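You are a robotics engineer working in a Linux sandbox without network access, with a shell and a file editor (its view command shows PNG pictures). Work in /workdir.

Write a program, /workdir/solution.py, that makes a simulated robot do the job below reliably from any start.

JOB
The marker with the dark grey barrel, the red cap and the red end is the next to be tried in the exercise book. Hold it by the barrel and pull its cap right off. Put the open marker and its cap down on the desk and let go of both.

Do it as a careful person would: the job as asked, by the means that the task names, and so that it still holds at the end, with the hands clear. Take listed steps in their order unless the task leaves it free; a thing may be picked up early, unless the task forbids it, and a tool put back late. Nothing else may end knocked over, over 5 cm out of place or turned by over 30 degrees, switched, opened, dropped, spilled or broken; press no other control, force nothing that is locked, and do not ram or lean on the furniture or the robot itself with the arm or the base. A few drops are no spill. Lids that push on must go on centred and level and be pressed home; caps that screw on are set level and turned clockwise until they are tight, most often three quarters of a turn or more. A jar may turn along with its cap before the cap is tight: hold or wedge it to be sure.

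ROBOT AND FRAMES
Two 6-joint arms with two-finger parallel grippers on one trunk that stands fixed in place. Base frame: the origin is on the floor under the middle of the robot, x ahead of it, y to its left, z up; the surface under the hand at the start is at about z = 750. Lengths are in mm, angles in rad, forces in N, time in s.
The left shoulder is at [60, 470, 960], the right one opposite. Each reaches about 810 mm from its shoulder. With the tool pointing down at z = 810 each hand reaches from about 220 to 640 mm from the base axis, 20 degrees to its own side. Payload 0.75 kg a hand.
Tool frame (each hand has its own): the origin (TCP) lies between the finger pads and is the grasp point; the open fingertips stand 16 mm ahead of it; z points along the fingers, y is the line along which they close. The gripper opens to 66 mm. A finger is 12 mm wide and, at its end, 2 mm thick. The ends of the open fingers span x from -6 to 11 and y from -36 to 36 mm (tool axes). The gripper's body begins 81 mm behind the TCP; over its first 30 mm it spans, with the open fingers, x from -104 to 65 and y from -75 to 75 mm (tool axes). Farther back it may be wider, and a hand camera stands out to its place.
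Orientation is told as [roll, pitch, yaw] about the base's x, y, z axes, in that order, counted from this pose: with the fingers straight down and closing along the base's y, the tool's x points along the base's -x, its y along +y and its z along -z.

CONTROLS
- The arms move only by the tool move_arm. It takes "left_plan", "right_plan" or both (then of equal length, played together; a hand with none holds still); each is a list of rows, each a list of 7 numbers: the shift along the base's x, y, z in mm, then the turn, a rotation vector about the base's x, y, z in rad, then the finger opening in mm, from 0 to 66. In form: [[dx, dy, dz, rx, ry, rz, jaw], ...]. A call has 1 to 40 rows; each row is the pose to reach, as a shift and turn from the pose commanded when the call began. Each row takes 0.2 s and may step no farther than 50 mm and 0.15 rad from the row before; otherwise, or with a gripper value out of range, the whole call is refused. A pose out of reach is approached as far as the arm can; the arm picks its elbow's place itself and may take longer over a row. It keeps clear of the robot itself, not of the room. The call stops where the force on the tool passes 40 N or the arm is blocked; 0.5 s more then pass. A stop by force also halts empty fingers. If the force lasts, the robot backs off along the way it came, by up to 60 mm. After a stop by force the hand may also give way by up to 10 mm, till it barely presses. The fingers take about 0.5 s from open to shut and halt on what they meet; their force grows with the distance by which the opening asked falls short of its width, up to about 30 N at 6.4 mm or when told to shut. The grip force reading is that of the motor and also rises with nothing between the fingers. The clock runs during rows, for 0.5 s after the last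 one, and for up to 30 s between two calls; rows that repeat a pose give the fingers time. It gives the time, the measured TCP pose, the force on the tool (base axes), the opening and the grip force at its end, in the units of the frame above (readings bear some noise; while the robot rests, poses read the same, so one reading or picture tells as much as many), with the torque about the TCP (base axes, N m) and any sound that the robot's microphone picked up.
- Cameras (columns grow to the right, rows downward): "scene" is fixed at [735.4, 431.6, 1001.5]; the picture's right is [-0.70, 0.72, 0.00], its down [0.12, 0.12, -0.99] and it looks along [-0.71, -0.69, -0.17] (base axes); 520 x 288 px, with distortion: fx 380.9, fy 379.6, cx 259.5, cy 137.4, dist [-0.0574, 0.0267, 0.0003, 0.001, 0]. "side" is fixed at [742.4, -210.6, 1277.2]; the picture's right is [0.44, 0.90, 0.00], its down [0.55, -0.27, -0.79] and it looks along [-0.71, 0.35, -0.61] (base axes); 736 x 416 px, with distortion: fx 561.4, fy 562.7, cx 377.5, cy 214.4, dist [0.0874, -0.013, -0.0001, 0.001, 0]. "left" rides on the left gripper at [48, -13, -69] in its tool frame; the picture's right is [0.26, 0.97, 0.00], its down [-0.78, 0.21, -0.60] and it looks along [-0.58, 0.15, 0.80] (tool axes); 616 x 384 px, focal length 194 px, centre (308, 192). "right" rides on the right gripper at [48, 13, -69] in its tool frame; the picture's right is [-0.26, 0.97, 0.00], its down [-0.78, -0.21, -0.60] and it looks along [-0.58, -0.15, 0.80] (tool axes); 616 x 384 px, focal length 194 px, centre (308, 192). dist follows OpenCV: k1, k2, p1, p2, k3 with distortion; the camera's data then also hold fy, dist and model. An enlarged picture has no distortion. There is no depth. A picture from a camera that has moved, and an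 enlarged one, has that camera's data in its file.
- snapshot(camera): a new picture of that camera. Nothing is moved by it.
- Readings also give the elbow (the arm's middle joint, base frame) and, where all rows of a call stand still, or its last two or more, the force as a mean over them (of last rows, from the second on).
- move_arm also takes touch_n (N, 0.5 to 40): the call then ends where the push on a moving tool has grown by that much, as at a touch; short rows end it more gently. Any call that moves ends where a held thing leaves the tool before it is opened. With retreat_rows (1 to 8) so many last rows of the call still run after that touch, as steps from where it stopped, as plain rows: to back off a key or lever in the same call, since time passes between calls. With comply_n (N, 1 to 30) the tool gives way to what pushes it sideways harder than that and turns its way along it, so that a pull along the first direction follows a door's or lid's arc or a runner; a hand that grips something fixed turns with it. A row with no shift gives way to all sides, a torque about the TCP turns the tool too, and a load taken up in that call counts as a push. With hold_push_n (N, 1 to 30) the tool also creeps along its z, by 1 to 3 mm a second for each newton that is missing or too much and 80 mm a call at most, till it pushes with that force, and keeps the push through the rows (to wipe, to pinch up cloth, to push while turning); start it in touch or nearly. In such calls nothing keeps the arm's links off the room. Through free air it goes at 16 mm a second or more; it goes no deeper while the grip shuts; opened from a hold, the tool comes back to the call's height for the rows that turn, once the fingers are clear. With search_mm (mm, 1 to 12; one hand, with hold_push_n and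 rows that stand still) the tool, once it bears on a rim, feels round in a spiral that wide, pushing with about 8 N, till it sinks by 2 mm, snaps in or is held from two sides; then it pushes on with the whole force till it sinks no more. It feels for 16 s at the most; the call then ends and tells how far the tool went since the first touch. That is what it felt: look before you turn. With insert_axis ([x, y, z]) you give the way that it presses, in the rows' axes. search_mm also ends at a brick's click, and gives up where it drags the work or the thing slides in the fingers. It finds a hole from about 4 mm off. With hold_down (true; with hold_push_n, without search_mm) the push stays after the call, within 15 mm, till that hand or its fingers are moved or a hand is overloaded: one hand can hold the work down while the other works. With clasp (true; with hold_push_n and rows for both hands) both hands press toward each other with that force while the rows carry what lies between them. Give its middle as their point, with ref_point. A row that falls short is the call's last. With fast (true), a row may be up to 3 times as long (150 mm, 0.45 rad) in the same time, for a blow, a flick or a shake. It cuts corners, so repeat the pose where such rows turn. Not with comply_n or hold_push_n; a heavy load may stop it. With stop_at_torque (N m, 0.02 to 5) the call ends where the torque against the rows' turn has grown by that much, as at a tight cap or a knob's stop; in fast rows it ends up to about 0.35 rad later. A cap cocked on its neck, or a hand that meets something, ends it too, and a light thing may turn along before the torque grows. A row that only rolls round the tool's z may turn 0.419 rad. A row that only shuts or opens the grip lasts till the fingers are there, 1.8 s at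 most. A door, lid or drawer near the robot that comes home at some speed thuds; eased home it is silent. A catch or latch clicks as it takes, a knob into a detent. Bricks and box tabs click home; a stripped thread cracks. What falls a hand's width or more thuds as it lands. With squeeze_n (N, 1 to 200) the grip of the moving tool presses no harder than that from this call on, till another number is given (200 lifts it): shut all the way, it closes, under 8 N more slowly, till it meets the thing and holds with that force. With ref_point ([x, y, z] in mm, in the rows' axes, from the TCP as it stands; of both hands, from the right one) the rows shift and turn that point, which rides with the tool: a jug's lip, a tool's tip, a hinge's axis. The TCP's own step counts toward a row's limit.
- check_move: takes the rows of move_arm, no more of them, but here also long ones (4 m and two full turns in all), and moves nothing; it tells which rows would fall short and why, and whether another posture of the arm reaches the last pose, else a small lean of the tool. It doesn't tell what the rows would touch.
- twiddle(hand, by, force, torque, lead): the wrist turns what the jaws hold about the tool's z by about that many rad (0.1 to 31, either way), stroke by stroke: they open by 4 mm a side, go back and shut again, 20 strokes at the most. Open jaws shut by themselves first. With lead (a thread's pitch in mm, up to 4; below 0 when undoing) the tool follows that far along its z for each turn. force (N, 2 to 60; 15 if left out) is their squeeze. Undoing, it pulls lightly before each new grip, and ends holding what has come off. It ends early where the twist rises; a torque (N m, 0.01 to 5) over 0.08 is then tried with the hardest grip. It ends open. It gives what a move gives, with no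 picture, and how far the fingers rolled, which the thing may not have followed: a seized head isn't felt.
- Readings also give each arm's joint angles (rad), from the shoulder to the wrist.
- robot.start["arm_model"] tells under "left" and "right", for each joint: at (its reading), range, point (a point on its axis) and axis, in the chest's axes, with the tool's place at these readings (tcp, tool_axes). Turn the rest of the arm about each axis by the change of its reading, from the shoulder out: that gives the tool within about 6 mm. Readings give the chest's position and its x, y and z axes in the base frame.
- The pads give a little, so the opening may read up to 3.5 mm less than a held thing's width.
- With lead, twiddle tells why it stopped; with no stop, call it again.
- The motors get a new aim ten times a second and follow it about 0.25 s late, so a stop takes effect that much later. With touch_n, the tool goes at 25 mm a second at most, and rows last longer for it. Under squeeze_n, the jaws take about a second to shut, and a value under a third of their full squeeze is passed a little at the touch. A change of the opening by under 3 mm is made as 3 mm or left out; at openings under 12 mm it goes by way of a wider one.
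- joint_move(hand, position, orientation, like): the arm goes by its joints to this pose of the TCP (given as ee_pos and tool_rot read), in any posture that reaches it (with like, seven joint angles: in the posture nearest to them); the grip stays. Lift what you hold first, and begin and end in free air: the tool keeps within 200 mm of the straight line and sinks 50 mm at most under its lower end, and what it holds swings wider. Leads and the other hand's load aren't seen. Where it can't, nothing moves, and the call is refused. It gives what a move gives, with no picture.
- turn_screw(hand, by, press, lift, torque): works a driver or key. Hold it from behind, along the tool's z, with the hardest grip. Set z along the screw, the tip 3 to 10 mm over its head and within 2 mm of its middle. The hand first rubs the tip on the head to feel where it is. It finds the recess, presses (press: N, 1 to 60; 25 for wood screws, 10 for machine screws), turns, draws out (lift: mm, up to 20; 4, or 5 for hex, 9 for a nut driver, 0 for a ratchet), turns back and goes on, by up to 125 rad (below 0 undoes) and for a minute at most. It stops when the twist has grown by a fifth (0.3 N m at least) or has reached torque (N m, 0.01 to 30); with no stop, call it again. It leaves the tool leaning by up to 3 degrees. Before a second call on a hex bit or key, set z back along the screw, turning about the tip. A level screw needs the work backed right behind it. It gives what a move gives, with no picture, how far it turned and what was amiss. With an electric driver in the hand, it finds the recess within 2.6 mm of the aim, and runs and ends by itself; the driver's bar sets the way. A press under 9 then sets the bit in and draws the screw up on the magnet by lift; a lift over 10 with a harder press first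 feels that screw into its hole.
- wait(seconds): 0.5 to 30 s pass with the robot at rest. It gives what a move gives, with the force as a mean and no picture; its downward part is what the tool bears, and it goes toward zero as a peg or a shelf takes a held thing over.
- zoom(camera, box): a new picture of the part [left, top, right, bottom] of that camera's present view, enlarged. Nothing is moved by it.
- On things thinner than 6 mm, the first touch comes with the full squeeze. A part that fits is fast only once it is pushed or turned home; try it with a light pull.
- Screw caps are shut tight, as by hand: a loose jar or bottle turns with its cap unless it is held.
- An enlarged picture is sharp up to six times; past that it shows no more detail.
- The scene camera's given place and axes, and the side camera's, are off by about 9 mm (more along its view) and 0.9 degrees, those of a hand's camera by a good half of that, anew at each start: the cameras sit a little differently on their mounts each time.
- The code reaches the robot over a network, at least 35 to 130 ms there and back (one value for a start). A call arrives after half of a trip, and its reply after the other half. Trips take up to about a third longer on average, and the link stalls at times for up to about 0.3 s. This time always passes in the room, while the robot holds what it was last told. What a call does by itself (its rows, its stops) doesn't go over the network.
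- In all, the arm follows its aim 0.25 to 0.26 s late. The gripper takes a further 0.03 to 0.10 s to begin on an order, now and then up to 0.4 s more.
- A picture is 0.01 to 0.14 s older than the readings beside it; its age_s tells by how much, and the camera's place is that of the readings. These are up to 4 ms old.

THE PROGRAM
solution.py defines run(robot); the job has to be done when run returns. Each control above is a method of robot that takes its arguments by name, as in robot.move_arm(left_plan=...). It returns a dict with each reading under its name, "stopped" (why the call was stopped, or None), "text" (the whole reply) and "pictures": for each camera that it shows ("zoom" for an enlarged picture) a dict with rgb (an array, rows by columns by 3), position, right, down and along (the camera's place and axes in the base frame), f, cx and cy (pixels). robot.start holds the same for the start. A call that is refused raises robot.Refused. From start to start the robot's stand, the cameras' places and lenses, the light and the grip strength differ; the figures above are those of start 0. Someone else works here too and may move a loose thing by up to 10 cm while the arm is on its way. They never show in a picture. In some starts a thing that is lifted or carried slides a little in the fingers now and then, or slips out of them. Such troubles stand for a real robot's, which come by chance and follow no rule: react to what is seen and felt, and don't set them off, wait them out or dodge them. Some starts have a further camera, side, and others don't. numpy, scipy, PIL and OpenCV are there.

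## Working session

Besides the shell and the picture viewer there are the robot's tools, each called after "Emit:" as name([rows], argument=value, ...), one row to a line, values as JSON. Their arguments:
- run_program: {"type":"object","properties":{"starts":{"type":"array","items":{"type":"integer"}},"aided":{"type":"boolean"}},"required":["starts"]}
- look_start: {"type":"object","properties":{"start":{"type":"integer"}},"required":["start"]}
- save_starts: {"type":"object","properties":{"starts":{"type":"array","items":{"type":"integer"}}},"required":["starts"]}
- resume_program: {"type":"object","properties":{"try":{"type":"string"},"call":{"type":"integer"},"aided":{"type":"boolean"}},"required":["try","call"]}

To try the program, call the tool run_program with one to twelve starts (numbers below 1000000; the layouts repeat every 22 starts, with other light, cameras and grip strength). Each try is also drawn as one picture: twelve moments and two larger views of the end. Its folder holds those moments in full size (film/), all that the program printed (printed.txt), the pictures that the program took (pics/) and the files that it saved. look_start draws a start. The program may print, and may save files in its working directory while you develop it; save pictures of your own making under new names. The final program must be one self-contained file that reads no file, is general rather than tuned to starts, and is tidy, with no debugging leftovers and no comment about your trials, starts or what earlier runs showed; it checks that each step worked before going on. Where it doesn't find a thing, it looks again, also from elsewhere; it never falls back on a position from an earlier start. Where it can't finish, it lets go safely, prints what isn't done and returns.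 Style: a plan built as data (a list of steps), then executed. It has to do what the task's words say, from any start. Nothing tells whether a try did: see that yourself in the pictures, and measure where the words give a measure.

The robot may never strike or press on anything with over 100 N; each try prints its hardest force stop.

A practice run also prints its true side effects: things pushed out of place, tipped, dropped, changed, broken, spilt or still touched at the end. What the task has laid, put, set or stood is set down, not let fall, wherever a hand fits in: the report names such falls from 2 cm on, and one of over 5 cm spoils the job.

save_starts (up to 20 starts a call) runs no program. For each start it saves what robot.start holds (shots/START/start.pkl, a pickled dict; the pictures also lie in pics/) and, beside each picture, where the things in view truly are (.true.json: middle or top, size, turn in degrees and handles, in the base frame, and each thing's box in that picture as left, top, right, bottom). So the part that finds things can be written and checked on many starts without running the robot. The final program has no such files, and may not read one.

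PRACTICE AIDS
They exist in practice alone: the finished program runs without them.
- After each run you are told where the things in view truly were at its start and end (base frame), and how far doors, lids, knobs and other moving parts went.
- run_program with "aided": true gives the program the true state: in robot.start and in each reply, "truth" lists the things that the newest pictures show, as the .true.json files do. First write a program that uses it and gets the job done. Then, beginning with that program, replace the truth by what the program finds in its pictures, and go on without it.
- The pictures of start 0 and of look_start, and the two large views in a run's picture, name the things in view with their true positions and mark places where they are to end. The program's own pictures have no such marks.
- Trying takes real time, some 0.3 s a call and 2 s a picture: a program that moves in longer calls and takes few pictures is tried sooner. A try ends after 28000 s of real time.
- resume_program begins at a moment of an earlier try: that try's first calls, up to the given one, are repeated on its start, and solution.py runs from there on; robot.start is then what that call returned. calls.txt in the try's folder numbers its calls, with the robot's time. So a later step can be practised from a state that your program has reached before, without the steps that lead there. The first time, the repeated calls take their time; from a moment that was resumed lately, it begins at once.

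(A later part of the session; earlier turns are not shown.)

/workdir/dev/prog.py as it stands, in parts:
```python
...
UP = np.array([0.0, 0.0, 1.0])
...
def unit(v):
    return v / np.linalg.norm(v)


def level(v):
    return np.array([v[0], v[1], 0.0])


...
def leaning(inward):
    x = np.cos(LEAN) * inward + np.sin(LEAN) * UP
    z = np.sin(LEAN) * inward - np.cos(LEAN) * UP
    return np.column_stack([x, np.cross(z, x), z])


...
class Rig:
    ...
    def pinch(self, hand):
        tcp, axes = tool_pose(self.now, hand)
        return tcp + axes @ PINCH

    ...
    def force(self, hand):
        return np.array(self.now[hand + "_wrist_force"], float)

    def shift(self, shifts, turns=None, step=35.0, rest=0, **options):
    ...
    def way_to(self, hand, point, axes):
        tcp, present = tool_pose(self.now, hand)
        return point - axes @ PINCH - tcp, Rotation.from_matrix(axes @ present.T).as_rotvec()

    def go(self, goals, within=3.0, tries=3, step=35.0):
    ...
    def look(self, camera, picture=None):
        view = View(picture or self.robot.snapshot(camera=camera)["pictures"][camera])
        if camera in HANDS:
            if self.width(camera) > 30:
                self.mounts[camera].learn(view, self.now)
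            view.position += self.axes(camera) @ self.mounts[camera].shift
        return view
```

Emit:
run_program(starts=[0,2,3,4,5,6,7,8], aided=true)

```text
start 0: the program ran to its end; ended at 58 s after 77 calls; force stops 0; side effects: none; picture: runs/007_start0/film.png
truly, at the start (base frame, mm): red permanent marker middle [388.0, 33.0, 758.0], turned -90.0 degrees; red permanent marker cap middle [395.0, 88.0, 759.0], turned -89.0 degrees; scale tare key middle [523.0, 335.0, 766.0], slid to -0.0 (shut 0.0, open 2.0); exercise book's left page middle [589.0, 99.0, 754.0], its own corners [[477.0, 154.0, 753.0], [494.0, 17.0, 752.0], [702.0, 44.0, 752.0], [685.0, 180.0, 756.0]], 100% lying open; exercise book's right page middle [607.0, -40.0, 754.0], its own corners [[494.0, 15.0, 752.0], [511.0, -121.0, 754.0], [720.0, -95.0, 753.0], [702.0, 42.0, 752.0]], 100% lying open; exercise book cover middle [590.0, 97.0, 752.0], turned to 0.0 degrees (shut 180.0, open 0.0); exercise book middle [607.0, -41.0, 752.0], turned -83.0 degrees; desk scale middle [606.0, 380.0, 759.0], turned -98.0 degrees
truly, at the end (base frame, mm): red permanent marker middle [377.0, 6.0, 758.0], turned 173.0 degrees; red permanent marker cap middle [399.0, 114.0, 758.0], turned -86.0 degrees; exercise book's left page middle [589.0, 99.0, 754.0], its own corners [[477.0, 154.0, 753.0], [494.0, 17.0, 752.0], [702.0, 44.0, 752.0], [685.0, 180.0, 756.0]], 100% lying open; exercise book cover middle [590.0, 97.0, 752.0], turned to 0.0 degrees (shut 180.0, open 0.0); exercise book's right page middle [607.0, -40.0, 754.0], its own corners [[494.0, 15.0, 752.0], [511.0, -121.0, 754.0], [720.0, -95.0, 753.0], [702.0, 42.0, 752.0]], 100% lying open; exercise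 book middle [607.0, -41.0, 752.0], turned -83.0 degrees; scale tare key middle [523.0, 335.0, 766.0], slid to -0.0 (shut 0.0, open 2.0); desk scale middle [606.0, 380.0, 759.0], turned -98.0 degrees; game controller middle [712.0, -237.0, 768.0], turned -90.0 degrees
truly, parts that move: scale tare key slides from 0 (shut) to 2 (open) mm: -0 at the start, -0 to -0 on the way, -0 at the end; exercise book cover turns from 180 (shut) to 0 (open) degrees: 0 at the start, 0 to 0 on the way, 0 at the end; thumb stick turns from 0 (shut) to 20 (open) degrees: 0 at the start, 0 to 0 on the way, 0 at the end; scale power key slides from 0 (shut) to 2 (open) mm: -0 at the start, -0 to -0 on the way, -0 at the end

start 2: the program ran to its end; ended at 59 s after 76 calls; force stops 0; side effects: none; picture: runs/007_start2/film.png
truly, at the start (base frame, mm): red permanent marker middle [338.0, 33.0, 758.0], turned -90.0 degrees; exercise book's right page middle [557.0, -40.0, 754.0], its own corners [[444.0, 15.0, 752.0], [461.0, -121.0, 754.0], [670.0, -95.0, 753.0], [652.0, 42.0, 752.0]], 100% lying open; exercise book middle [557.0, -41.0, 752.0], turned -83.0 degrees; red permanent marker cap middle [345.0, 88.0, 759.0], turned -89.0 degrees; scale tare key middle [473.0, 335.0, 766.0], slid to -0.0 (shut 0.0, open 2.0); game controller middle [662.0, -237.0, 768.0], turned -90.0 degrees; exercise book's left page middle [539.0, 99.0, 754.0], its own corners [[427.0, 154.0, 753.0], [444.0, 17.0, 752.0], [652.0, 44.0, 752.0], [635.0, 180.0, 756.0]], 100% lying open; exercise book cover middle [540.0, 97.0, 752.0], turned to 0.0 degrees (shut 180.0, open 0.0); thumb stick middle [706.0, -224.0, 793.0], turned to 0.0 degrees (shut 0.0, open 20.0);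 desk scale middle [556.0, 380.0, 759.0], turned -98.0 degrees; scale power key middle [488.0, 446.0, 766.0], slid to -0.0 (shut 0.0, open 2.0); charging pad middle [450.0, -485.0, 754.0], turned -90.0 degrees; blue big-tank marker middle [748.0, -32.0, 759.0], turned -76.0 degrees; blue big-tank marker cap middle [738.0, 20.0, 760.0], turned -76.0 degrees; navy felt pen middle [762.0, -9.0, 755.0], turned -169.0 degrees; blue refillable marker cap middle [766.0, 1.0, 770.0], turned -130.0 degrees
truly, at the end (base frame, mm): red permanent marker middle [333.0, 2.0, 758.0], turned 174.0 degrees; red permanent marker cap middle [344.0, 118.0, 758.0], turned -86.0 degrees; exercise book's left page middle [539.0, 99.0, 754.0], its own corners [[427.0, 154.0, 753.0], [444.0, 17.0, 752.0], [652.0, 44.0, 752.0], [635.0, 180.0, 756.0]], 100% lying open; exercise book cover middle [540.0, 97.0, 752.0], turned to 0.0 degrees (shut 180.0, open 0.0); exercise book's right page middle [557.0, -40.0, 754.0], its own corners [[444.0, 15.0, 752.0], [461.0, -121.0, 754.0], [670.0, -95.0, 753.0], [652.0, 42.0, 752.0]], 100% lying open; exercise book middle [557.0, -41.0, 752.0], turned -83.0 degrees; scale tare key middle [473.0, 335.0, 766.0], slid to -0.0 (shut 0.0, open 2.0); desk scale middle [556.0, 380.0, 759.0], turned -98.0 degrees; scale power key middle [488.0, 446.0, 766.0], slid to -0.0 (shut 0.0, open 2.0); game controller middle [662.0, -237.0, 768.0], turned -90.0 degrees; blue big-tank marker cap middle [738.0, 20.0, 760.0], turned -76.0 degrees; black gel pen cap middle [723.0, 292.0, 756.0], turned -61.0 degrees; navy felt pen cap middle [753.0, 47.0, 755.0], turned -166.0 degrees; blue big-tank marker middle [748.0, -32.0, 759.0], turned -76.0 degrees; pink felt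 pen cap middle [761.0, 82.0, 755.0], turned 2.0 degrees; blue refillable marker cap middle [766.0, 1.0, 770.0], turned -130.0 degrees
truly, parts that move: scale tare key slides from 0 (shut) to 2 (open) mm: -0 at the start, -0 to -0 on the way, -0 at the end; exercise book cover turns from 180 (shut) to 0 (open) degrees: 0 at the start, 0 to 0 on the way, 0 at the end; thumb stick turns from 0 (shut) to 20 (open) degrees: 0 at the start, 0 to 0 on the way, 0 at the end; scale power key slides from 0 (shut) to 2 (open) mm: -0 at the start, -0 to -0 on the way, -0 at the end

start 3: the program ran to its end; ended at 67 s after 79 calls; force stops 0; side effects: none; picture: runs/007_start3/film.png
truly, at the start (base frame, mm): red permanent marker middle [388.0, 33.0, 758.0], turned -90.0 degrees; red permanent marker cap middle [395.0, 88.0, 759.0], turned -89.0 degrees; scale tare key middle [523.0, 335.0, 766.0], slid to -0.0 (shut 0.0, open 2.0); exercise book's left page middle [589.0, 99.0, 754.0], its own corners [[477.0, 154.0, 753.0], [494.0, 17.0, 752.0], [702.0, 44.0, 752.0], [685.0, 180.0, 756.0]], 100% lying open; exercise book cover middle [590.0, 97.0, 752.0], turned to 0.0 degrees (shut 180.0, open 0.0); desk scale middle [606.0, 380.0, 759.0], turned -98.0 degrees; scale power key middle [538.0, 446.0, 766.0], slid to -0.0 (shut 0.0, open 2.0); exercise book middle [607.0, -41.0, 752.0], turned -83.0 degrees; exercise book's right page middle [607.0, -40.0, 754.0], its own corners [[494.0, 15.0, 752.0], [511.0, -121.0, 754.0], [720.0, -95.0, 753.0], [702.0, 42.0, 752.0]], 100% lying open
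truly, at the end (base frame, mm): red permanent marker middle [381.0, 1.0, 757.0], turned 84.0 degrees; red permanent marker cap middle [392.0, 118.0, 758.0], turned -86.0 degrees; exercise book's left page middle [589.0, 99.0, 754.0], its own corners [[477.0, 154.0, 753.0], [494.0, 17.0, 752.0], [702.0, 44.0, 752.0], [685.0, 180.0, 756.0]], 100% lying open; exercise book cover middle [590.0, 97.0, 752.0], turned to 0.0 degrees (shut 180.0, open 0.0); exercise book's right page middle [607.0, -40.0, 754.0], its own corners [[494.0, 15.0, 752.0], [511.0, -121.0, 754.0], [720.0, -95.0, 753.0], [702.0, 42.0, 752.0]], 100% lying open; exercise book middle [607.0, -41.0, 752.0], turned -83.0 degrees; scale tare key middle [523.0, 335.0, 766.0], slid to -0.0 (shut 0.0, open 2.0); desk scale middle [606.0, 380.0, 759.0], turned -98.0 degrees; scale power key middle [538.0, 446.0, 766.0], slid to -0.0 (shut 0.0, open 2.0)
truly, parts that move: scale tare key slides from 0 (shut) to 2 (open) mm: -0 at the start, -0 to -0 on the way, -0 at the end; exercise book cover turns from 180 (shut) to 0 (open) degrees: 0 at the start, 0 to 0 on the way, 0 at the end; scale power key slides from 0 (shut) to 2 (open) mm: -0 at the start, -0 to -0 on the way, -0 at the end

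start 4: the program ran to its end; ended at 52 s after 66 calls; force stops 0; side effects: none; picture: runs/007_start4/film.png
truly, at the start (base frame, mm): red permanent marker middle [338.0, -17.0, 758.0], turned -90.0 degrees; red permanent marker cap middle [345.0, 38.0, 759.0], turned -89.0 degrees; exercise book's left page middle [539.0, 49.0, 754.0], its own corners [[427.0, 104.0, 753.0], [444.0, -33.0, 752.0], [652.0, -6.0, 752.0], [635.0, 130.0, 756.0]], 100% lying open; exercise book cover middle [540.0, 47.0, 752.0], turned to 0.0 degrees (shut 180.0, open 0.0); scale tare key middle [473.0, 285.0, 766.0], slid to -0.0 (shut 0.0, open 2.0); exercise book middle [557.0, -91.0, 752.0], turned -83.0 degrees; exercise book's right page middle [557.0, -90.0, 754.0], its own corners [[444.0, -34.0, 752.0], [461.0, -171.0, 754.0], [670.0, -145.0, 753.0], [652.0, -8.0, 752.0]], 100% lying open; desk scale middle [556.0, 330.0, 759.0], turned -98.0 degrees; controller back button middle [678.0, -287.0, 786.0], slid to -0.0 (shut 0.0, open 2.0); scale power key middle [488.0, 396.0, 766.0], slid to -0.0 (shut 0.0, open 2.0); controller pairing button middle [690.0, -271.0, 786.0], slid to -0.0 (shut 0.0, open 2.0); game controller middle [662.0, -287.0, 768.0], turned -90.0 degrees; thumb stick middle [706.0, -274.0, 793.0], turned to 0.0 degrees (shut 0.0, open 20.0); black gel pen cap middle [723.0, 243.0, 756.0], turned -61.0 degrees; blue big-tank marker cap middle [738.0, -30.0, 760.0], turned -76.0 degrees; navy felt pen cap middle [753.0, -3.0, 755.0], turned -166.0 degrees
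truly, at the end (base frame, mm): red permanent marker middle [332.0, -49.0, 757.0], turned 83.0 degrees; red permanent marker cap middle [347.0, 63.0, 758.0], turned -86.0 degrees; exercise book's left page middle [539.0, 49.0, 754.0], its own corners [[427.0, 104.0, 753.0], [444.0, -33.0, 752.0], [652.0, -6.0, 752.0], [635.0, 130.0, 756.0]], 100% lying open; exercise book cover middle [540.0, 47.0, 752.0], turned to 0.0 degrees (shut 180.0, open 0.0); exercise book's right page middle [557.0, -90.0, 754.0], its own corners [[444.0, -34.0, 752.0], [461.0, -171.0, 754.0], [670.0, -145.0, 753.0], [652.0, -8.0, 752.0]], 100% lying open; exercise book middle [557.0, -91.0, 752.0], turned -83.0 degrees; scale tare key middle [473.0, 285.0, 766.0], slid to -0.0 (shut 0.0, open 2.0); desk scale middle [556.0, 330.0, 759.0], turned -98.0 degrees; scale power key middle [488.0, 396.0, 766.0], slid to -0.0 (shut 0.0, open 2.0); controller back button middle [678.0, -287.0, 786.0], slid to -0.0 (shut 0.0, open 2.0); blue big-tank marker cap middle [738.0, -30.0, 760.0], turned -76.0 degrees; controller pairing button middle [690.0, -271.0, 786.0], slid to -0.0 (shut 0.0, open 2.0); game controller middle [662.0, -287.0, 768.0], turned -90.0 degrees; black gel pen cap middle [723.0, 243.0, 756.0], turned -61.0 degrees; navy felt pen cap middle [753.0, -3.0, 755.0], turned -166.0 degrees; pink felt pen cap middle [761.0, 33.0, 755.0], turned 2.0 degrees
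truly, parts that move: exercise book cover turns from 180 (shut) to 0 (open) degrees: 0 at the start, 0 to 0 on the way, 0 at the end; scale tare key slides from 0 (shut) to 2 (open) mm: -0 at the start, -0 to -0 on the way, -0 at the end; controller back button slides from 0 (shut) to 2 (open) mm: -0 at the start, -0 to -0 on the way, -0 at the end; scale power key slides from 0 (shut) to 2 (open) mm: -0 at the start, -0 to -0 on the way, -0 at the end; controller pairing button slides from 0 (shut) to 2 (open) mm: -0 at the start, -0 to -0 on the way, -0 at the end; thumb stick turns from 0 (shut) to 20 (open) degrees: 0 at the start, 0 to 0 on the way, 0 at the end

start 5: the program ran to its end; ended at 57 s after 72 calls; force stops 0; side effects: none; picture: runs/007_start5/film.png
truly, at the start (base frame, mm): red permanent marker middle [338.0, 33.0, 758.0], turned -90.0 degrees; scale tare key middle [473.0, 335.0, 766.0], slid to -0.0 (shut 0.0, open 2.0); desk scale middle [556.0, 380.0, 759.0], turned -98.0 degrees; scale power key middle [488.0, 446.0, 766.0], slid to -0.0 (shut 0.0, open 2.0); exercise book's left page middle [539.0, 99.0, 754.0], its own corners [[427.0, 154.0, 753.0], [444.0, 17.0, 752.0], [652.0, 44.0, 752.0], [635.0, 180.0, 756.0]], 100% lying open; exercise book cover middle [540.0, 97.0, 752.0], turned to 0.0 degrees (shut 180.0, open 0.0); red permanent marker cap middle [345.0, 88.0, 759.0], turned -89.0 degrees; black gel pen cap middle [723.0, 292.0, 756.0], turned -61.0 degrees; clear gel pen cap middle [733.0, 311.0, 756.0], turned 101.0 degrees; exercise book's right page middle [557.0, -40.0, 754.0], its own corners [[444.0, 15.0, 752.0], [461.0, -121.0, 754.0], [670.0, -95.0, 753.0], [652.0, 42.0, 752.0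]], 100% lying open; exercise book middle [557.0, -41.0, 752.0], turned -83.0 degrees; clear gel pen middle [772.0, 345.0, 755.0], turned -157.0 degrees; clear gel pen middle [773.0, 363.0, 755.0], turned -161.0 degrees; black gel pen cap middle [783.0, 261.0, 756.0], turned 34.0 degrees; black gel pen middle [775.0, 379.0, 755.0], turned -161.0 degrees; worn flip chart marker middle [804.0, 278.0, 771.0], turned -82.0 degrees
truly, at the end (base frame, mm): red permanent marker middle [333.0, 1.0, 758.0], turned -6.0 degrees; red permanent marker cap middle [340.0, 118.0, 758.0], turned -85.0 degrees; exercise book's left page middle [539.0, 99.0, 754.0], its own corners [[427.0, 154.0, 753.0], [444.0, 17.0, 752.0], [652.0, 44.0, 752.0], [635.0, 180.0, 756.0]], 100% lying open; exercise book cover middle [540.0, 97.0, 752.0], turned to 0.0 degrees (shut 180.0, open 0.0); exercise book's right page middle [557.0, -40.0, 754.0], its own corners [[444.0, 15.0, 752.0], [461.0, -121.0, 754.0], [670.0, -95.0, 753.0], [652.0, 42.0, 752.0]], 100% lying open; exercise book middle [557.0, -41.0, 752.0], turned -83.0 degrees; scale tare key middle [473.0, 335.0, 766.0], slid to -0.0 (shut 0.0, open 2.0); desk scale middle [556.0, 380.0, 759.0], turned -98.0 degrees; scale power key middle [488.0, 446.0, 766.0], slid to -0.0 (shut 0.0, open 2.0); black gel pen cap middle [723.0, 292.0, 756.0], turned -61.0 degrees; clear gel pen cap middle [733.0, 311.0, 756.0], turned 101.0 degrees
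truly, parts that move: scale tare key slides from 0 (shut) to 2 (open) mm: -0 at the start, -0 to -0 on the way, -0 at the end; scale power key slides from 0 (shut) to 2 (open) mm: -0 at the start, -0 to -0 on the way, -0 at the end; exercise book cover turns from 180 (shut) to 0 (open) degrees: 0 at the start, 0 to 0 on the way, 0 at the end; thumb stick turns from 0 (shut) to 20 (open) degrees: 0 at the start, 0 to 0 on the way, 0 at the end

start 6: the program ran to its end; ended at 56 s after 72 calls; force stops 0; side effects: none; picture: runs/007_start6/film.png
truly, at the start (base frame, mm): red permanent marker middle [388.0, 33.0, 758.0], turned -90.0 degrees; red permanent marker cap middle [395.0, 88.0, 759.0], turned -89.0 degrees; exercise book's right page middle [607.0, -40.0, 754.0], its own corners [[494.0, 15.0, 752.0], [511.0, -121.0, 754.0], [720.0, -95.0, 753.0], [702.0, 42.0, 752.0]], 100% lying open; exercise book middle [607.0, -41.0, 752.0], turned -83.0 degrees; exercise book's left page middle [589.0, 99.0, 754.0], its own corners [[477.0, 154.0, 753.0], [494.0, 17.0, 752.0], [702.0, 44.0, 752.0], [685.0, 180.0, 756.0]], 100% lying open; exercise book cover middle [590.0, 97.0, 752.0], turned to 0.0 degrees (shut 180.0, open 0.0); scale tare key middle [523.0, 335.0, 766.0], slid to -0.0 (shut 0.0, open 2.0); desk scale middle [606.0, 380.0, 759.0], turned -98.0 degrees
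truly, at the end (base frame, mm): red permanent marker middle [380.0, 4.0, 757.0], turned 82.0 degrees; red permanent marker cap middle [399.0, 115.0, 758.0], turned -85.0 degrees; exercise book's left page middle [589.0, 99.0, 754.0], its own corners [[477.0, 154.0, 753.0], [494.0, 17.0, 752.0], [702.0, 44.0, 752.0], [685.0, 180.0, 756.0]], 100% lying open; exercise book cover middle [590.0, 97.0, 752.0], turned to 0.0 degrees (shut 180.0, open 0.0); exercise book's right page middle [607.0, -40.0, 754.0], its own corners [[494.0, 15.0, 752.0], [511.0, -121.0, 754.0], [720.0, -95.0, 753.0], [702.0, 42.0, 752.0]], 100% lying open; exercise book middle [607.0, -41.0, 752.0], turned -83.0 degrees; scale tare key middle [523.0, 335.0, 766.0], slid to -0.0 (shut 0.0, open 2.0); desk scale middle [606.0, 380.0, 759.0], turned -98.0 degrees; controller back button middle [728.0, -237.0, 786.0], slid to -0.0 (shut 0.0, open 2.0); controller pairing button middle [740.0, -222.0, 786.0], slid to -0.0 (shut 0.0, open 2.0); game controller middle [712.0, -237.0, 768.0], turned -90.0 degrees; thumb stick middle [756.0, -224.0, 793.0], turned to 0.0 degrees (shut 0.0, open 20.0)
truly, parts that move: exercise book cover turns from 180 (shut) to 0 (open) degrees: 0 at the start, 0 to 0 on the way, 0 at the end; scale tare key slides from 0 (shut) to 2 (open) mm: -0 at the start, -0 to -0 on the way, -0 at the end; controller back button slides from 0 (shut) to 2 (open) mm: -0 at the start, -0 to -0 on the way, -0 at the end; controller pairing button slides from 0 (shut) to 2 (open) mm: -0 at the start, -0 to -0 on the way, -0 at the end; scale power key slides from 0 (shut) to 2 (open) mm: -0 at the start, -0 to -0 on the way, -0 at the end; thumb stick turns from 0 (shut) to 20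 (open) degrees: 0 at the start, 0 to 0 on the way, 0 at the end

start 7: the program ran to its end; ended at 66 s after 78 calls; force stops 0; side effects: none; picture: runs/007_start7/film.png
truly, at the start (base frame, mm): red permanent marker middle [338.0, -17.0, 758.0], turned -90.0 degrees; red permanent marker cap middle [345.0, 38.0, 759.0], turned -89.0 degrees; exercise book's right page middle [557.0, -90.0, 754.0], its own corners [[444.0, -35.0, 752.0], [461.0, -171.0, 754.0], [670.0, -145.0, 753.0], [652.0, -8.0, 752.0]], 100% lying open; exercise book middle [557.0, -91.0, 752.0], turned -83.0 degrees; exercise book's left page middle [539.0, 49.0, 754.0], its own corners [[427.0, 104.0, 753.0], [444.0, -33.0, 752.0], [652.0, -6.0, 752.0], [635.0, 130.0, 756.0]], 100% lying open; exercise book cover middle [540.0, 47.0, 752.0], turned to 0.0 degrees (shut 180.0, open 0.0); scale tare key middle [473.0, 285.0, 766.0], slid to -0.0 (shut 0.0, open 2.0); controller back button middle [678.0, -287.0, 786.0], slid to -0.0 (shut 0.0, open 2.0); controller pairing button middle [690.0, -272.0, 786.0], slid to -0.0 (shut 0.0, open 2.0); game controller middle [662.0, -287.0, 768.0], turned -90.0 degrees; thumb stick middle [706.0, -274.0, 793.0], turned to 0.0 degrees (shut 0.0, open 20.0); charging pad middle [450.0, -535.0, 754.0], turned -90.0 degrees; desk scale middle [556.0, 330.0, 759.0], turned -98.0 degrees; scale power key middle [488.0, 396.0, 766.0], slid to -0.0 (shut 0.0, open 2.0); blue big-tank marker middle [748.0, -82.0, 759.0], turned -76.0 degrees
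truly, at the end (base frame, mm): red permanent marker middle [329.0, -48.0, 758.0], turned 173.0 degrees; red permanent marker cap middle [338.0, 69.0, 758.0], turned 172.0 degrees; exercise book's left page middle [539.0, 49.0, 754.0], its own corners [[427.0, 104.0, 753.0], [444.0, -33.0, 752.0], [652.0, -6.0, 752.0], [635.0, 130.0, 756.0]], 100% lying open; exercise book cover middle [540.0, 47.0, 752.0], turned to 0.0 degrees (shut 180.0, open 0.0); exercise book's right page middle [557.0, -90.0, 754.0], its own corners [[444.0, -35.0, 752.0], [461.0, -171.0, 754.0], [670.0, -145.0, 753.0], [652.0, -8.0, 752.0]], 100% lying open; exercise book middle [557.0, -91.0, 752.0], turned -83.0 degrees; scale tare key middle [473.0, 285.0, 766.0], slid to -0.0 (shut 0.0, open 2.0); desk scale middle [556.0, 330.0, 759.0], turned -98.0 degrees; scale power key middle [488.0, 396.0, 766.0], slid to -0.0 (shut 0.0, open 2.0); blue big-tank marker cap middle [738.0, -30.0, 760.0], turned -76.0 degrees; controller back button middle [678.0, -287.0, 786.0], slid to -0.0 (shut 0.0, open 2.0); controller pairing button middle [690.0, -272.0, 786.0], slid to -0.0 (shut 0.0, open 2.0); game controller middle [662.0, -287.0, 768.0], turned -90.0 degrees; black gel pen cap middle [723.0, 242.0, 756.0], turned -61.0 degrees; thumb stick middle [706.0, -274.0, 793.0], turned to 0.0 degrees (shut 0.0, open 20.0); blue big-tank marker middle [748.0, -82.0, 759.0], turned -76.0 degrees
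truly, parts that move: exercise book cover turns from 180 (shut) to 0 (open) degrees: 0 at the start, 0 to 0 on the way, 0 at the end; scale tare key slides from 0 (shut) to 2 (open) mm: -0 at the start, -0 to -0 on the way, -0 at the end; controller back button slides from 0 (shut) to 2 (open) mm: -0 at the start, -0 to -0 on the way, -0 at the end; controller pairing button slides from 0 (shut) to 2 (open) mm: -0 at the start, -0 to -0 on the way, -0 at the end; thumb stick turns from 0 (shut) to 20 (open) degrees: 0 at the start, 0 to 0 on the way, 0 at the end; scale power key slides from 0 (shut) to 2 (open) mm: -0 at the start, -0 to -0 on the way, -0 at the end

start 8: the program ran to its end; ended at 57 s after 77 calls; force stops 0; side effects: none; picture: runs/007_start8/film.png
truly, at the start (base frame, mm): red permanent marker middle [338.0, 33.0, 758.0], turned -90.0 degrees; red permanent marker cap middle [345.0, 88.0, 759.0], turned -89.0 degrees; scale tare key middle [473.0, 335.0, 766.0], slid to -0.0 (shut 0.0, open 2.0); exercise book's right page middle [557.0, -40.0, 754.0], its own corners [[444.0, 15.0, 752.0], [461.0, -121.0, 754.0], [670.0, -95.0, 753.0], [652.0, 42.0, 752.0]], 100% lying open; exercise book middle [557.0, -41.0, 752.0], turned -83.0 degrees; exercise book's left page middle [539.0, 99.0, 754.0], its own corners [[427.0, 154.0, 753.0], [444.0, 17.0, 752.0], [652.0, 44.0, 752.0], [635.0, 180.0, 756.0]], 100% lying open; exercise book cover middle [540.0, 97.0, 752.0], turned to 0.0 degrees (shut 180.0, open 0.0); desk scale middle [556.0, 380.0, 759.0], turned -98.0 degrees; scale power key middle [488.0, 446.0, 766.0], slid to -0.0 (shut 0.0, open 2.0); game controller middle [662.0, -237.0, 768.0], turned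 -90.0 degrees; black gel pen cap middle [723.0, 292.0, 756.0], turned -61.0 degrees; thumb stick middle [706.0, -224.0, 793.0], turned to 0.0 degrees (shut 0.0, open 20.0); clear gel pen cap middle [733.0, 311.0, 756.0], turned 101.0 degrees; charging pad middle [450.0, -485.0, 754.0], turned -90.0 degrees; blue big-tank marker cap middle [738.0, 20.0, 760.0], turned -76.0 degrees; blue big-tank marker middle [748.0, -32.0, 759.0], turned -76.0 degrees
truly, at the end (base frame, mm): red permanent marker middle [330.0, 3.0, 758.0], turned -7.0 degrees; red permanent marker cap middle [348.0, 119.0, 758.0], turned -86.0 degrees; exercise book's left page middle [539.0, 99.0, 754.0], its own corners [[427.0, 154.0, 753.0], [444.0, 17.0, 752.0], [652.0, 44.0, 752.0], [635.0, 180.0, 756.0]], 100% lying open; exercise book cover middle [540.0, 97.0, 752.0], turned to 0.0 degrees (shut 180.0, open 0.0); exercise book's right page middle [557.0, -40.0, 754.0], its own corners [[444.0, 15.0, 752.0], [461.0, -121.0, 754.0], [670.0, -95.0, 753.0], [652.0, 42.0, 752.0]], 100% lying open; exercise book middle [557.0, -41.0, 752.0], turned -83.0 degrees; scale tare key middle [473.0, 335.0, 766.0], slid to -0.0 (shut 0.0, open 2.0); desk scale middle [556.0, 380.0, 759.0], turned -98.0 degrees; scale power key middle [488.0, 446.0, 766.0], slid to -0.0 (shut 0.0, open 2.0); blue big-tank marker cap middle [738.0, 20.0, 760.0], turned -76.0 degrees; game controller middle [662.0, -237.0, 768.0], turned -90.0 degrees; pink felt pen cap middle [761.0, 82.0, 755.0], turned 2.0 degrees; thumb stick middle [706.0, -224.0, 793.0], turned to 0.0 degrees (shut 0.0, open 20.0); blue big-tank marker middle [748.0, -32.0, 759.0], turned -76.0 degrees; sky blue art marker cap middle [779.0,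 80.0, 758.0], turned -105.0 degrees; blue refillable marker cap middle [766.0, 1.0, 770.0], turned -130.0 degrees
truly, parts that move: scale tare key slides from 0 (shut) to 2 (open) mm: -0 at the start, -0 to -0 on the way, -0 at the end; exercise book cover turns from 180 (shut) to 0 (open) degrees: 0 at the start, 0 to 0 on the way, 0 at the end; scale power key slides from 0 (shut) to 2 (open) mm: -0 at the start, -0 to -0 on the way, -0 at the end; thumb stick turns from 0 (shut) to 20 (open) degrees: 0 at the start, 0 to 0 on the way, 0 at the end
```

```bash
cd /workdir; cat > dev/summ.py <<'EOF'
import sys,pickle,glob,numpy as np,re
np.set_printoptions(precision=1,suppress=True,linewidth=220)
for d in sorted(glob.glob(f'runs/{sys.argv[1]}_start*'),key=lambda s:int(s.split('start')[1])):
    s,L=pickle.load(open(d+'/log.pkl','rb'))
    mv=[(i+1,kw,r) for i,(n,kw,r) in enumerate(L) if n=='move_arm']
    F=max(np.linalg.norm(r[h+'_wrist_force']) for _,_,r in mv for h in('left','right'))
    pop=[i for i,kw,r in mv if 'heard' in r['text']]
    snd=[re.search('heard.*',r['text']).group(0)[7:] for i,kw,r in mv if 'heard' in r['text']]
    W={h:sorted({r[h+'_width'] for _,_,r in mv if r[h+'_grip_force']>12}) for h in('left','right')}
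    G=max(r['right_grip_force'] for _,_,r in mv)
    txt=open(d+'/log.txt').read()
    print(d[5:],'Fmax %.0f'%F,'grip',G,list(zip(pop,snd)),{h[0]:(w[0],w[-1]) if w else None for h,w in W.items()},'stops',txt.count('STOP'),'sees',txt.count(' see '))
    for l in txt.split('\n'):
        if l.startswith(('   down','!','Not')) and len(sys.argv)>2: print('     ',re.sub(' +',' ',l.replace('array',''))[:150])
EOF
python3 dev/summ.py 007 v
```

```text
007_start0 Fmax 37 grip 30.7 [(47, 'pop')] {'l': (14.3, 14.3), 'r': (13.3, 13.6)} stops 0 sees 5
       down right 17.0 [382.6 9.9 753.8] (([ 0.7, -1.7, 0.6]), ([0.1, 1. , 0. ]))
       down left 18.7 [393.4 92.1 756.7] (([-1.2, 0.7, -1.3]), ([0.1, 1. , 0. ]))
007_start2 Fmax 33 grip 23.4 [(48, 'pop')] {'l': (14.6, 14.6), 'r': (13.6, 13.6)} stops 0 sees 5
       down right 10.8 [338.1 14.4 758.1] None
       down left 15.3 [351.9 91.7 759.7] (([ 0.2, -1.7, 1.7]), ([0., 1., 0.]))
007_start3 Fmax 37 grip 33.6 [(51, 'pop')] {'l': (14.4, 14.4), 'r': (13.5, 13.5)} stops 0 sees 5
       down right 10.0 [389.6 1.4 756.9] None
       down left 10.4 [397.1 86. 757.8] (([ 3.9, -2.9, -0.2]), ([0., 1., 0.]))
007_start4 Fmax 29 grip 24.8 [(38, 'pop')] {'l': (14.6, 14.6), 'r': (13.4, 13.6)} stops 0 sees 4
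       down right 15.0 [339.2 -40. 758.9] None
       down left 10.1 [343.6 38.2 757.2] (([ 0.1, 0.5, -0.8]), ([0.1, 1. , 0. ]))
007_start5 Fmax 34 grip 33.6 [(43, 'pop')] {'l': (14.3, 14.6), 'r': (13.3, 13.3)} stops 0 sees 5
       down right 12.5 [337.2 13. 757.2] None
       down left 14.1 [344.9 96.8 759.3] (([-2.8, 1.8, 1.3]), ([0., 1., 0.]))
007_start6 Fmax 32 grip 30.7 [(43, 'pop')] {'l': (14.3, 14.4), 'r': (13.4, 13.5)} stops 0 sees 5
       down right 10.7 [382.3 11. 754.5] (([ 0.4, -0.2, -3.1]), ([0.2, 1. , 0. ]))
       down left 11.4 [394.4 92. 752.9] (([ 2.1, 0.3, -5.1]), ([0.2, 1. , 0. ]))
007_start7 Fmax 29 grip 24.6 [(48, 'pop')] {'l': (14.4, 14.4), 'r': (13.4, 13.4)} stops 0 sees 5
       down right 11.6 [336.7 -33.2 757.9] (([ 1.8, 1.7, -2.2]), ([0.1, 1. , 0. ]))
       down left 11.7 [345. 33.3 758.9] (([ 1.6, -1.4, 0.9]), ([0.1, 1. , 0. ]))
007_start8 Fmax 35 grip 33.7 [(48, 'pop')] {'l': (14.3, 14.3), 'r': (13.3, 13.3)} stops 0 sees 6
       down right 13.8 [331.1 9.2 750.4] None
       down left 13.0 [338.1 93.5 751.2] (([-1.6, 3.5, -6.8]), ([0.2, 1. , 0. ]))
```

```bash
cd /workdir; grep -n -A12 '## pull' runs/007_start0/log.txt | cut -c1-150 | sed 's/  */ /g'; sed -n 36,41p runs/007_start0/calls.txt | cut -c1-100
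cat dev/prog.py > solution.py; cat >> solution.py <<'EOF'
def run(robot):
    rig=Rig(robot); rig.jaw={'left':0.,'right':0.}
    u=unit(level(rig.pinch('left')-rig.pinch('right'))); f=np.cross(u,UP)
    for k in range(12):
        rig.shift({'right':-2*u+3*f,'left':2*u+3*f})
        print(k,rig.pinch('left'),rig.force('left').round(),'%.0f'%np.linalg.norm(rig.force('left')),rig.pinch('right'),'%.0f'%np.linalg.norm(rig.force('right')),'POP' if 'heard' in rig.now['text'] else '')
        if 'heard' in rig.now['text']: break
    print([k for k in rig.now if 'hear' in k], rig.now.get('heard'))
EOF
cat dev/wrap.py >> solution.py
```

```text
52:## pull
53-41 t32.2 |l d[ 0. 0. 25.] p[387.5 94.9 769.8] F[ -3 -3 -10] w14.3/30 |r d[ 0. 0. 25.] p[374.4 6.6 765.9] F[ 0 3 -8] w13.3/30
54-42 snapshot {'camera': 'right'} [([380.0, 33.0, 760.0], 90), ([386.0, 88.0, 762.0], 89)]
55-43 snapshot {'camera': 'left'} [([380.0, 33.0, 760.0], 90), ([386.0, 88.0, 762.0], 89)]
56-44 t33.2 |l d[0.5 3. 0. ] p[388.2 94.7 771.7] F[ 4 -11 -9] w14.3/30 |r d[-0.5 -3. -0. ] p[374.8 6.3 767.7] F[15 22 -9] w13.3/30
57-45 t33.9 |l d[0.5 3. 0. ] p[388.7 93.2 774.7] F[ 13 -20 -9] w14.3/30 |r d[-0.5 -3. -0. ] p[374.8 5.1 770.6] F[17 26 -7] w13.3/30
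58-46 t34.7 |l d[0.5 3. 0. ] p[387.6 93.4 777.6] F[ 12 -23 -7] w14.3/30 |r d[-0.5 -3. -0. ] p[373.8 4.9 773.3] F[16 27 -7] w13.3/30
59-47 t35.5 |l d[0.5 3. 0. ] p[395. 106.2 775.5] F[ 14 -11 -7] w14.3/30 |r d[-0.5 -3. -0. ] p[375.7 -6.2 767.4] F[12 15 -6] w13.3/30 SOUND ['hear
60-48 t36.2 |l d[0.5 3. 0. ] p[395.2 110.2 773.8] F[ 14 -12 -8] w14.3/30 |r d[-0.5 -3. -0. ] p[373.4 -11.1 763.4] F[14 18 -8] w13.3/30
61-49 t37.0 |l d[0.5 3. 0. ] p[396.8 113.2 773.5] F[ 14 -13 -8] w14.3/30 |r d[-0.5 -3. -0. ] p[373.1 -13.5 763.5] F[14 18 -8] w13.3/30
62-50 t37.8 |l d[0.5 3. 0. ] p[395.9 117.2 773.1] F[ 15 -12 -8] w15.0/0 |r d[-0.5 -3. -0. ] p[372.6 -16.9 763.4] F[14 18 -8] w13.3/30
63-51 t38.5 |l d[0.5 3. 0. ] p[396.2 119.4 773.5] F[ 14 -12 -8] w14.3/30 |r d[-0.5 -3. -0. ] p[371.7 -19.5 763.6] F[14 18 -8] w13.3/30
64-52 t39.3 |l d[0.5 3. 0. ] p[397.9 122.5 773.7] F[ 13 -12 -9] w14.3/30 |r d[-0.5 -3. -0. ] p[371.4 -22.5 764.5] F[13 17 -8] w13.3/30
36 27.9 s move_arm
37 28.6 s move_arm
38 29.4 s move_arm
39 29.4 s snapshot
40 30.9 s move_arm
41 32.2 s move_arm
```

Emit:
resume_program(try="runs/007_start0", call=41)

```text
start 0: the program ran to its end; ended at 38 s after 7 calls; force stops 0; side effects: red permanent marker is still touched; red permanent marker/cap is still touched; picture: runs/008_start0/film.png
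truly, at the start (base frame, mm): red permanent marker middle [388.0, 33.0, 758.0], turned -90.0 degrees; red permanent marker cap middle [395.0, 88.0, 759.0], turned -89.0 degrees; scale tare key middle [523.0, 335.0, 766.0], slid to -0.0 (shut 0.0, open 2.0); exercise book's left page middle [589.0, 99.0, 754.0], its own corners [[477.0, 154.0, 753.0], [494.0, 17.0, 752.0], [702.0, 44.0, 752.0], [685.0, 180.0, 756.0]], 100% lying open; exercise book's right page middle [607.0, -40.0, 754.0], its own corners [[494.0, 15.0, 752.0], [511.0, -121.0, 754.0], [720.0, -95.0, 753.0], [702.0, 42.0, 752.0]], 100% lying open; exercise book cover middle [590.0, 97.0, 752.0], turned to 0.0 degrees (shut 180.0, open 0.0); exercise book middle [607.0, -41.0, 752.0], turned -83.0 degrees; desk scale middle [606.0, 380.0, 759.0], turned -98.0 degrees
truly, at the end (base frame, mm): red permanent marker middle [404.0, 18.0, 771.0], turned -51.0 degrees; red permanent marker cap middle [415.0, 100.0, 774.0], turned -77.0 degrees; exercise book's left page middle [589.0, 99.0, 754.0], its own corners [[477.0, 154.0, 753.0], [494.0, 17.0, 752.0], [702.0, 44.0, 752.0], [685.0, 180.0, 756.0]], 100% lying open; exercise book cover middle [590.0, 97.0, 752.0], turned to 0.0 degrees (shut 180.0, open 0.0); exercise book middle [607.0, -41.0, 752.0], turned -83.0 degrees; exercise book's right page middle [607.0, -40.0, 754.0], its own corners [[494.0, 15.0, 752.0], [511.0, -121.0, 754.0], [720.0, -95.0, 753.0], [702.0, 42.0, 752.0]], 100% lying open; scale tare key middle [523.0, 335.0, 766.0], slid to -0.0 (shut 0.0, open 2.0); desk scale middle [606.0, 380.0, 759.0], turned -98.0 degrees; blue big-tank marker cap middle [788.0, 20.0, 760.0], turned -76.0 degrees; navy felt pen cap middle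 [803.0, 47.0, 755.0], turned -166.0 degrees; pink felt pen cap middle [811.0, 82.0, 755.0], turned 2.0 degrees; game controller middle [712.0, -237.0, 768.0], turned -90.0 degrees; blue big-tank marker middle [798.0, -32.0, 759.0], turned -76.0 degrees; black gel pen cap middle [773.0, 292.0, 756.0], turned -61.0 degrees; blue refillable marker cap middle [816.0, 1.0, 770.0], turned -130.0 degrees; sky blue art marker cap middle [829.0, 80.0, 758.0], turned -105.0 degrees
truly, parts that move: scale tare key slides from 0 (shut) to 2 (open) mm: -0 at the start, -0 to -0 on the way, -0 at the end; exercise book cover turns from 180 (shut) to 0 (open) degrees: 0 at the start, 0 to 0 on the way, 0 at the end; thumb stick turns from 0 (shut) to 20 (open) degrees: 0 at the start, 0 to 0 on the way, 0 at the end
```

```bash
cd /workdir; d=$(ls -d runs/* | tail -1); grep -v '|l d' $d/log.txt
```

```text
0 [388.4  90.8 761.8] [-6. -2. -9.] 11 [376.    9.6 757.8] 11 
1 [389.5  90.  763.3] [-7. -2. -8.] 11 [377.3   8.9 759.2] 9 
2 [391.8  89.7 765.6] [-7. -4. -7.] 10 [379.5   8.4 761.2] 8 
3 [394.5  89.  767.7] [-10.  -5.  -6.] 12 [382.1   7.9 763.2] 10 
4 [397.   88.1 770.3] [-11.  -4.  -6.] 13 [384.7   7.  764.8] 19 
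5 [400.   87.3 772.7] [-14.  -5.  -3.] 15 [387.1   6.3 766.7] 17 
6 [415.  102.9 772.6] [-10.   8.  -0.] 13 [398.7  -5.3 766.3] 5 POP
['heard'] pop
```

```bash
cd /workdir; cat > dev/t3.py <<'EOF'
import sys,pickle,glob,numpy as np
np.set_printoptions(precision=1,suppress=True,linewidth=220)
# descents: print (sunk,push) sequences
for d in sorted(glob.glob('runs/007_start*'))[:5]:
    s,L=pickle.load(open(d+'/log.pkl','rb'))
    prev=s;seq=[]
    for n,kw,r in L:
        if n!='move_arm': continue
        hs=[h for h in('left','right') if h+'_plan' in kw]
        if len(hs)==1 and abs(kw[hs[0]+'_plan'][-1][2]+4)<1e-6:
            h=hs[0];seq.append('%.1f/%.0f'%(prev[h+'_ee_pos'][2]-r[h+'_ee_pos'][2],r[h+'_wrist_force'][2]))
        elif seq: print(d[-1],h[0],' '.join(seq));seq=[]
        prev=r
EOF
python3 dev/t3.py
cat dev/prog.py > solution.py; cat >> solution.py <<'EOF'
def run(robot):
    rig=Rig(robot)
    y=np.array([0,1.,0])
    rig.go({'right':(np.array([340,-60,880.]),leaning(y)),'left':(np.array([340,200,880.]),leaning(-y))})
    for az in (90,60,45,130,180):
      o=[]
      for x in (180,200,215,230,245,260,280,300,450,550):
        u=np.array([np.cos(np.radians(az)),np.sin(np.radians(az)),0])
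        w,t=rig.way_to('right',np.array([x,-20,755.]),leaning(u))
        r=robot.check_move(right_plan=[[*map(float,w),*map(float,t),38.]])
        o.append(f"{x}:"+('ok' if 'every row' in r['text'] else r['text'].split('row 1: ')[-1][:48]))
      print(az,o)
    for c in ('side','scene','right'): rig.look(c)
EOF
cat dev/wrap.py >> solution.py
```

```text
0 r -1.1/1 -1.3/2 -1.1/4 2.5/5 1.3/6 3.5/6 4.0/4 3.6/5 4.1/6 2.2/10 0.1/17
0 l 3.2/6 3.5/4 2.1/5 3.1/5 4.0/6 5.6/5 2.6/9 0.3/19
0 l 0.8/-6 -0.3/-3 -0.2/-2 -0.1/2 0.4/5 5.2/4 0.9/9 0.2/13
0 r 0.4/-6 -0.5/-2 0.2/-2 0.2/0 0.5/4 1.4/6 0.1/10 0.2/15 0.1/17
2 r -0.5/6 4.7/6 3.4/6 4.3/5 6.0/6 5.2/5 3.8/5 0.2/11
2 l -0.7/-3 -1.0/1 -1.2/4 2.0/4 3.4/4 3.7/6 3.7/5 4.6/6 4.2/5 2.6/9 -0.1/15
2 l -0.2/-4 0.5/-1 0.2/2 1.8/4 4.5/4 3.9/6 0.6/11
2 r -0.5/-5 0.3/-1 0.1/-1 0.4/1 0.3/1 3.2/4 3.1/7 1.1/11
3 r 3.1/2 3.8/5 4.0/4 0.9/5 2.6/4 4.7/5 4.7/5 0.1/10
3 l -1.3/-4 -0.7/-1 -0.4/-1 -0.2/3 0.2/5 3.6/4 5.2/5 5.8/5 3.8/6 3.9/5 0.7/8 0.2/10
3 l 0.2/-5 0.5/-4 0.2/-1 -0.3/4 1.2/5 6.4/4 1.4/8 0.2/13
3 r -0.5/-4 -0.1/0 -0.1/-0 0.3/2 2.3/2 2.4/3 2.2/8 1.1/10
4 r 5.6/5 5.3/6 4.9/6 4.1/8 2.9/7 2.6/6 2.0/10 -0.1/15
4 l 1.1/6 3.0/6 3.9/5 3.8/5 7.0/4 5.3/4 0.8/10
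4 l -0.4/-4 0.4/-1 0.7/-1 -0.2/2 2.6/5 4.9/4 5.2/8 0.2/10
4 r -0.7/-3 -0.4/-1 1.5/-0 0.0/3 4.0/4 3.4/6 1.1/12
5 r -0.6/5 3.8/6 4.0/4 4.3/5 5.5/5 4.7/6 3.9/5 2.3/9 0.1/12
5 l 0.9/5 3.0/6 3.6/5 5.1/5 4.0/6 5.0/6 0.0/14
5 l -0.4/-3 0.0/-1 0.2/2 1.8/3 4.2/6 5.0/4 1.8/9 0.5/14
5 r -0.8/-3 -0.4/-1 1.4/-1 0.0/2 0.4/5 4.1/5 2.4/8 0.3/14
```

Emit:
run_program(starts=[11], aided=true)

```text
start 11: the program ran to its end; ended at 10 s after 55 calls; force stops 0; side effects: none; picture: runs/009_start11/film.png
truly, at the start (base frame, mm): red permanent marker middle [338.0, 33.0, 758.0], turned -90.0 degrees; red permanent marker cap middle [345.0, 88.0, 759.0], turned -89.0 degrees; exercise book's left page middle [539.0, 99.0, 754.0], its own corners [[427.0, 154.0, 753.0], [444.0, 17.0, 752.0], [652.0, 44.0, 752.0], [635.0, 180.0, 756.0]], 100% lying open; exercise book cover middle [540.0, 97.0, 752.0], turned to 0.0 degrees (shut 180.0, open 0.0); scale tare key middle [473.0, 335.0, 766.0], slid to -0.0 (shut 0.0, open 2.0); exercise book's right page middle [557.0, -40.0, 754.0], its own corners [[444.0, 15.0, 752.0], [461.0, -121.0, 754.0], [670.0, -95.0, 753.0], [652.0, 42.0, 752.0]], 100% lying open; exercise book middle [557.0, -41.0, 752.0], turned -83.0 degrees; desk scale middle [556.0, 380.0, 759.0], turned -98.0 degrees; scale power key middle [488.0, 446.0, 766.0], slid to -0.0 (shut 0.0, open 2.0)
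truly, at the end (base frame, mm): red permanent marker middle [338.0, 33.0, 758.0], turned -90.0 degrees; red permanent marker cap middle [345.0, 88.0, 759.0], turned -89.0 degrees; scale tare key middle [473.0, 335.0, 766.0], slid to -0.0 (shut 0.0, open 2.0); exercise book's right page middle [557.0, -40.0, 754.0], its own corners [[444.0, 15.0, 752.0], [461.0, -121.0, 754.0], [670.0, -95.0, 753.0], [652.0, 42.0, 752.0]], 100% lying open; exercise book middle [557.0, -41.0, 752.0], turned -83.0 degrees; exercise book's left page middle [539.0, 99.0, 754.0], its own corners [[427.0, 154.0, 753.0], [444.0, 17.0, 752.0], [652.0, 44.0, 752.0], [635.0, 180.0, 756.0]], 100% lying open; exercise book cover middle [540.0, 97.0, 752.0], turned to 0.0 degrees (shut 180.0, open 0.0); desk scale middle [556.0, 380.0, 759.0], turned -98.0 degrees; scale power key middle [488.0, 446.0, 766.0], slid to -0.0 (shut 0.0, open 2.0); game controller middle [662.0, -237.0, 768.0], turned -90.0 degrees; black gel pen cap middle [723.0, 292.0, 756.0], turned -61.0 degrees; clear gel pen cap middle [733.0, 311.0, 756.0], turned 101.0 degrees; blue big-tank marker cap middle [738.0, 20.0, 760.0], turned -76.0 degrees; blue big-tank marker middle [748.0, -32.0, 759.0], turned -76.0 degrees; blue refillable marker cap middle [766.0, 1.0, 770.0], turned -130.0 degrees
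truly, parts that move: exercise book cover turns from 180 (shut) to 0 (open) degrees: 0 at the start, 0 to 0 on the way, 0 at the end; scale tare key slides from 0 (shut) to 2 (open) mm: -0 at the start, -0 to -0 on the way, -0 at the end; scale power key slides from 0 (shut) to 2 (open) mm: -0 at the start, -0 to -0 on the way, -0 at the end
```

```bash
cd /workdir; d=$(ls -d runs/* | tail -1); grep -v '|l d' $d/log.txt | cut -c1-500
```

```text
90 ["180:the arm would meet the robot's body; short by 72", "200:the arm would meet the robot's body; short by 51", "215:the arm would meet the robot's body; short by 33", "230:the arm would meet the robot's body; short by 15", "245:the arm would meet the robot's body; short by 12", '260:ok', '280:ok', '300:ok', '450:ok', '550:joint 2 at its end (1 is at the shoulder); short']
60 ["180:the arm would meet the robot's body; short by 80", "200:the arm would meet the robot's body; short by 63", "215:the arm would meet the robot's body; short by 49", '230:joint 6 at its end (1 is at the shoulder); short', '245:joint 6 at its end (1 is at the shoulder); short', '260:joint 6 at its end (1 is at the shoulder); short', '280:joint 6 at its end (1 is at the shoulder); short', '300:joint 6 at its end (1 is at the shoulder); short', '450:ok', '550:ok']
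45 ['180:joint 6 at its end (1 is at the shoulder); short', '200:joint 6 at its end (1 is at the shoulder); short', '215:joint 6 at its end (1 is at the shoulder); short', '230:joint 6 at its end (1 is at the shoulder); short', '245:joint 6 at its end (1 is at the shoulder); short', '260:joint 6 at its end (1 is at the shoulder); short', '280:joint 6 at its end (1 is at the shoulder); short', '300:joint 6 at its end (1 is at the shoulder); short', '450:joint 6 at its end (1 is at the shoulder); 
130 ["180:the arm would meet the robot's body; short by 59", "200:the arm would meet the robot's body; short by 40", "215:the arm would meet the robot's body; short by 19", '230:ok', '245:ok', '260:ok', '280:ok', '300:ok', '450:ok', '550:joint 2 at its end (1 is at the shoulder); short']
180 ["180:the arm would meet the robot's body; short by 13", '200:ok', '215:ok', '230:ok', '245:ok', '260:ok', '280:ok', '300:ok', '450:joint 2 at its end (1 is at the shoulder); short', '550:joint 2 at its end (1 is at the shoulder); short']
53 snapshot {'camera': 'side'} [([338.0, 33.0, 758.0], 90), ([345.0, 88.0, 759.0], 90)]
54 snapshot {'camera': 'scene'} [([338.0, 33.0, 758.0], 90), ([345.0, 88.0, 759.0], 90)]
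55 snapshot {'camera': 'right'} [([338.0, 33.0, 758.0], 90), ([345.0, 88.0, 759.0], 90)]
```

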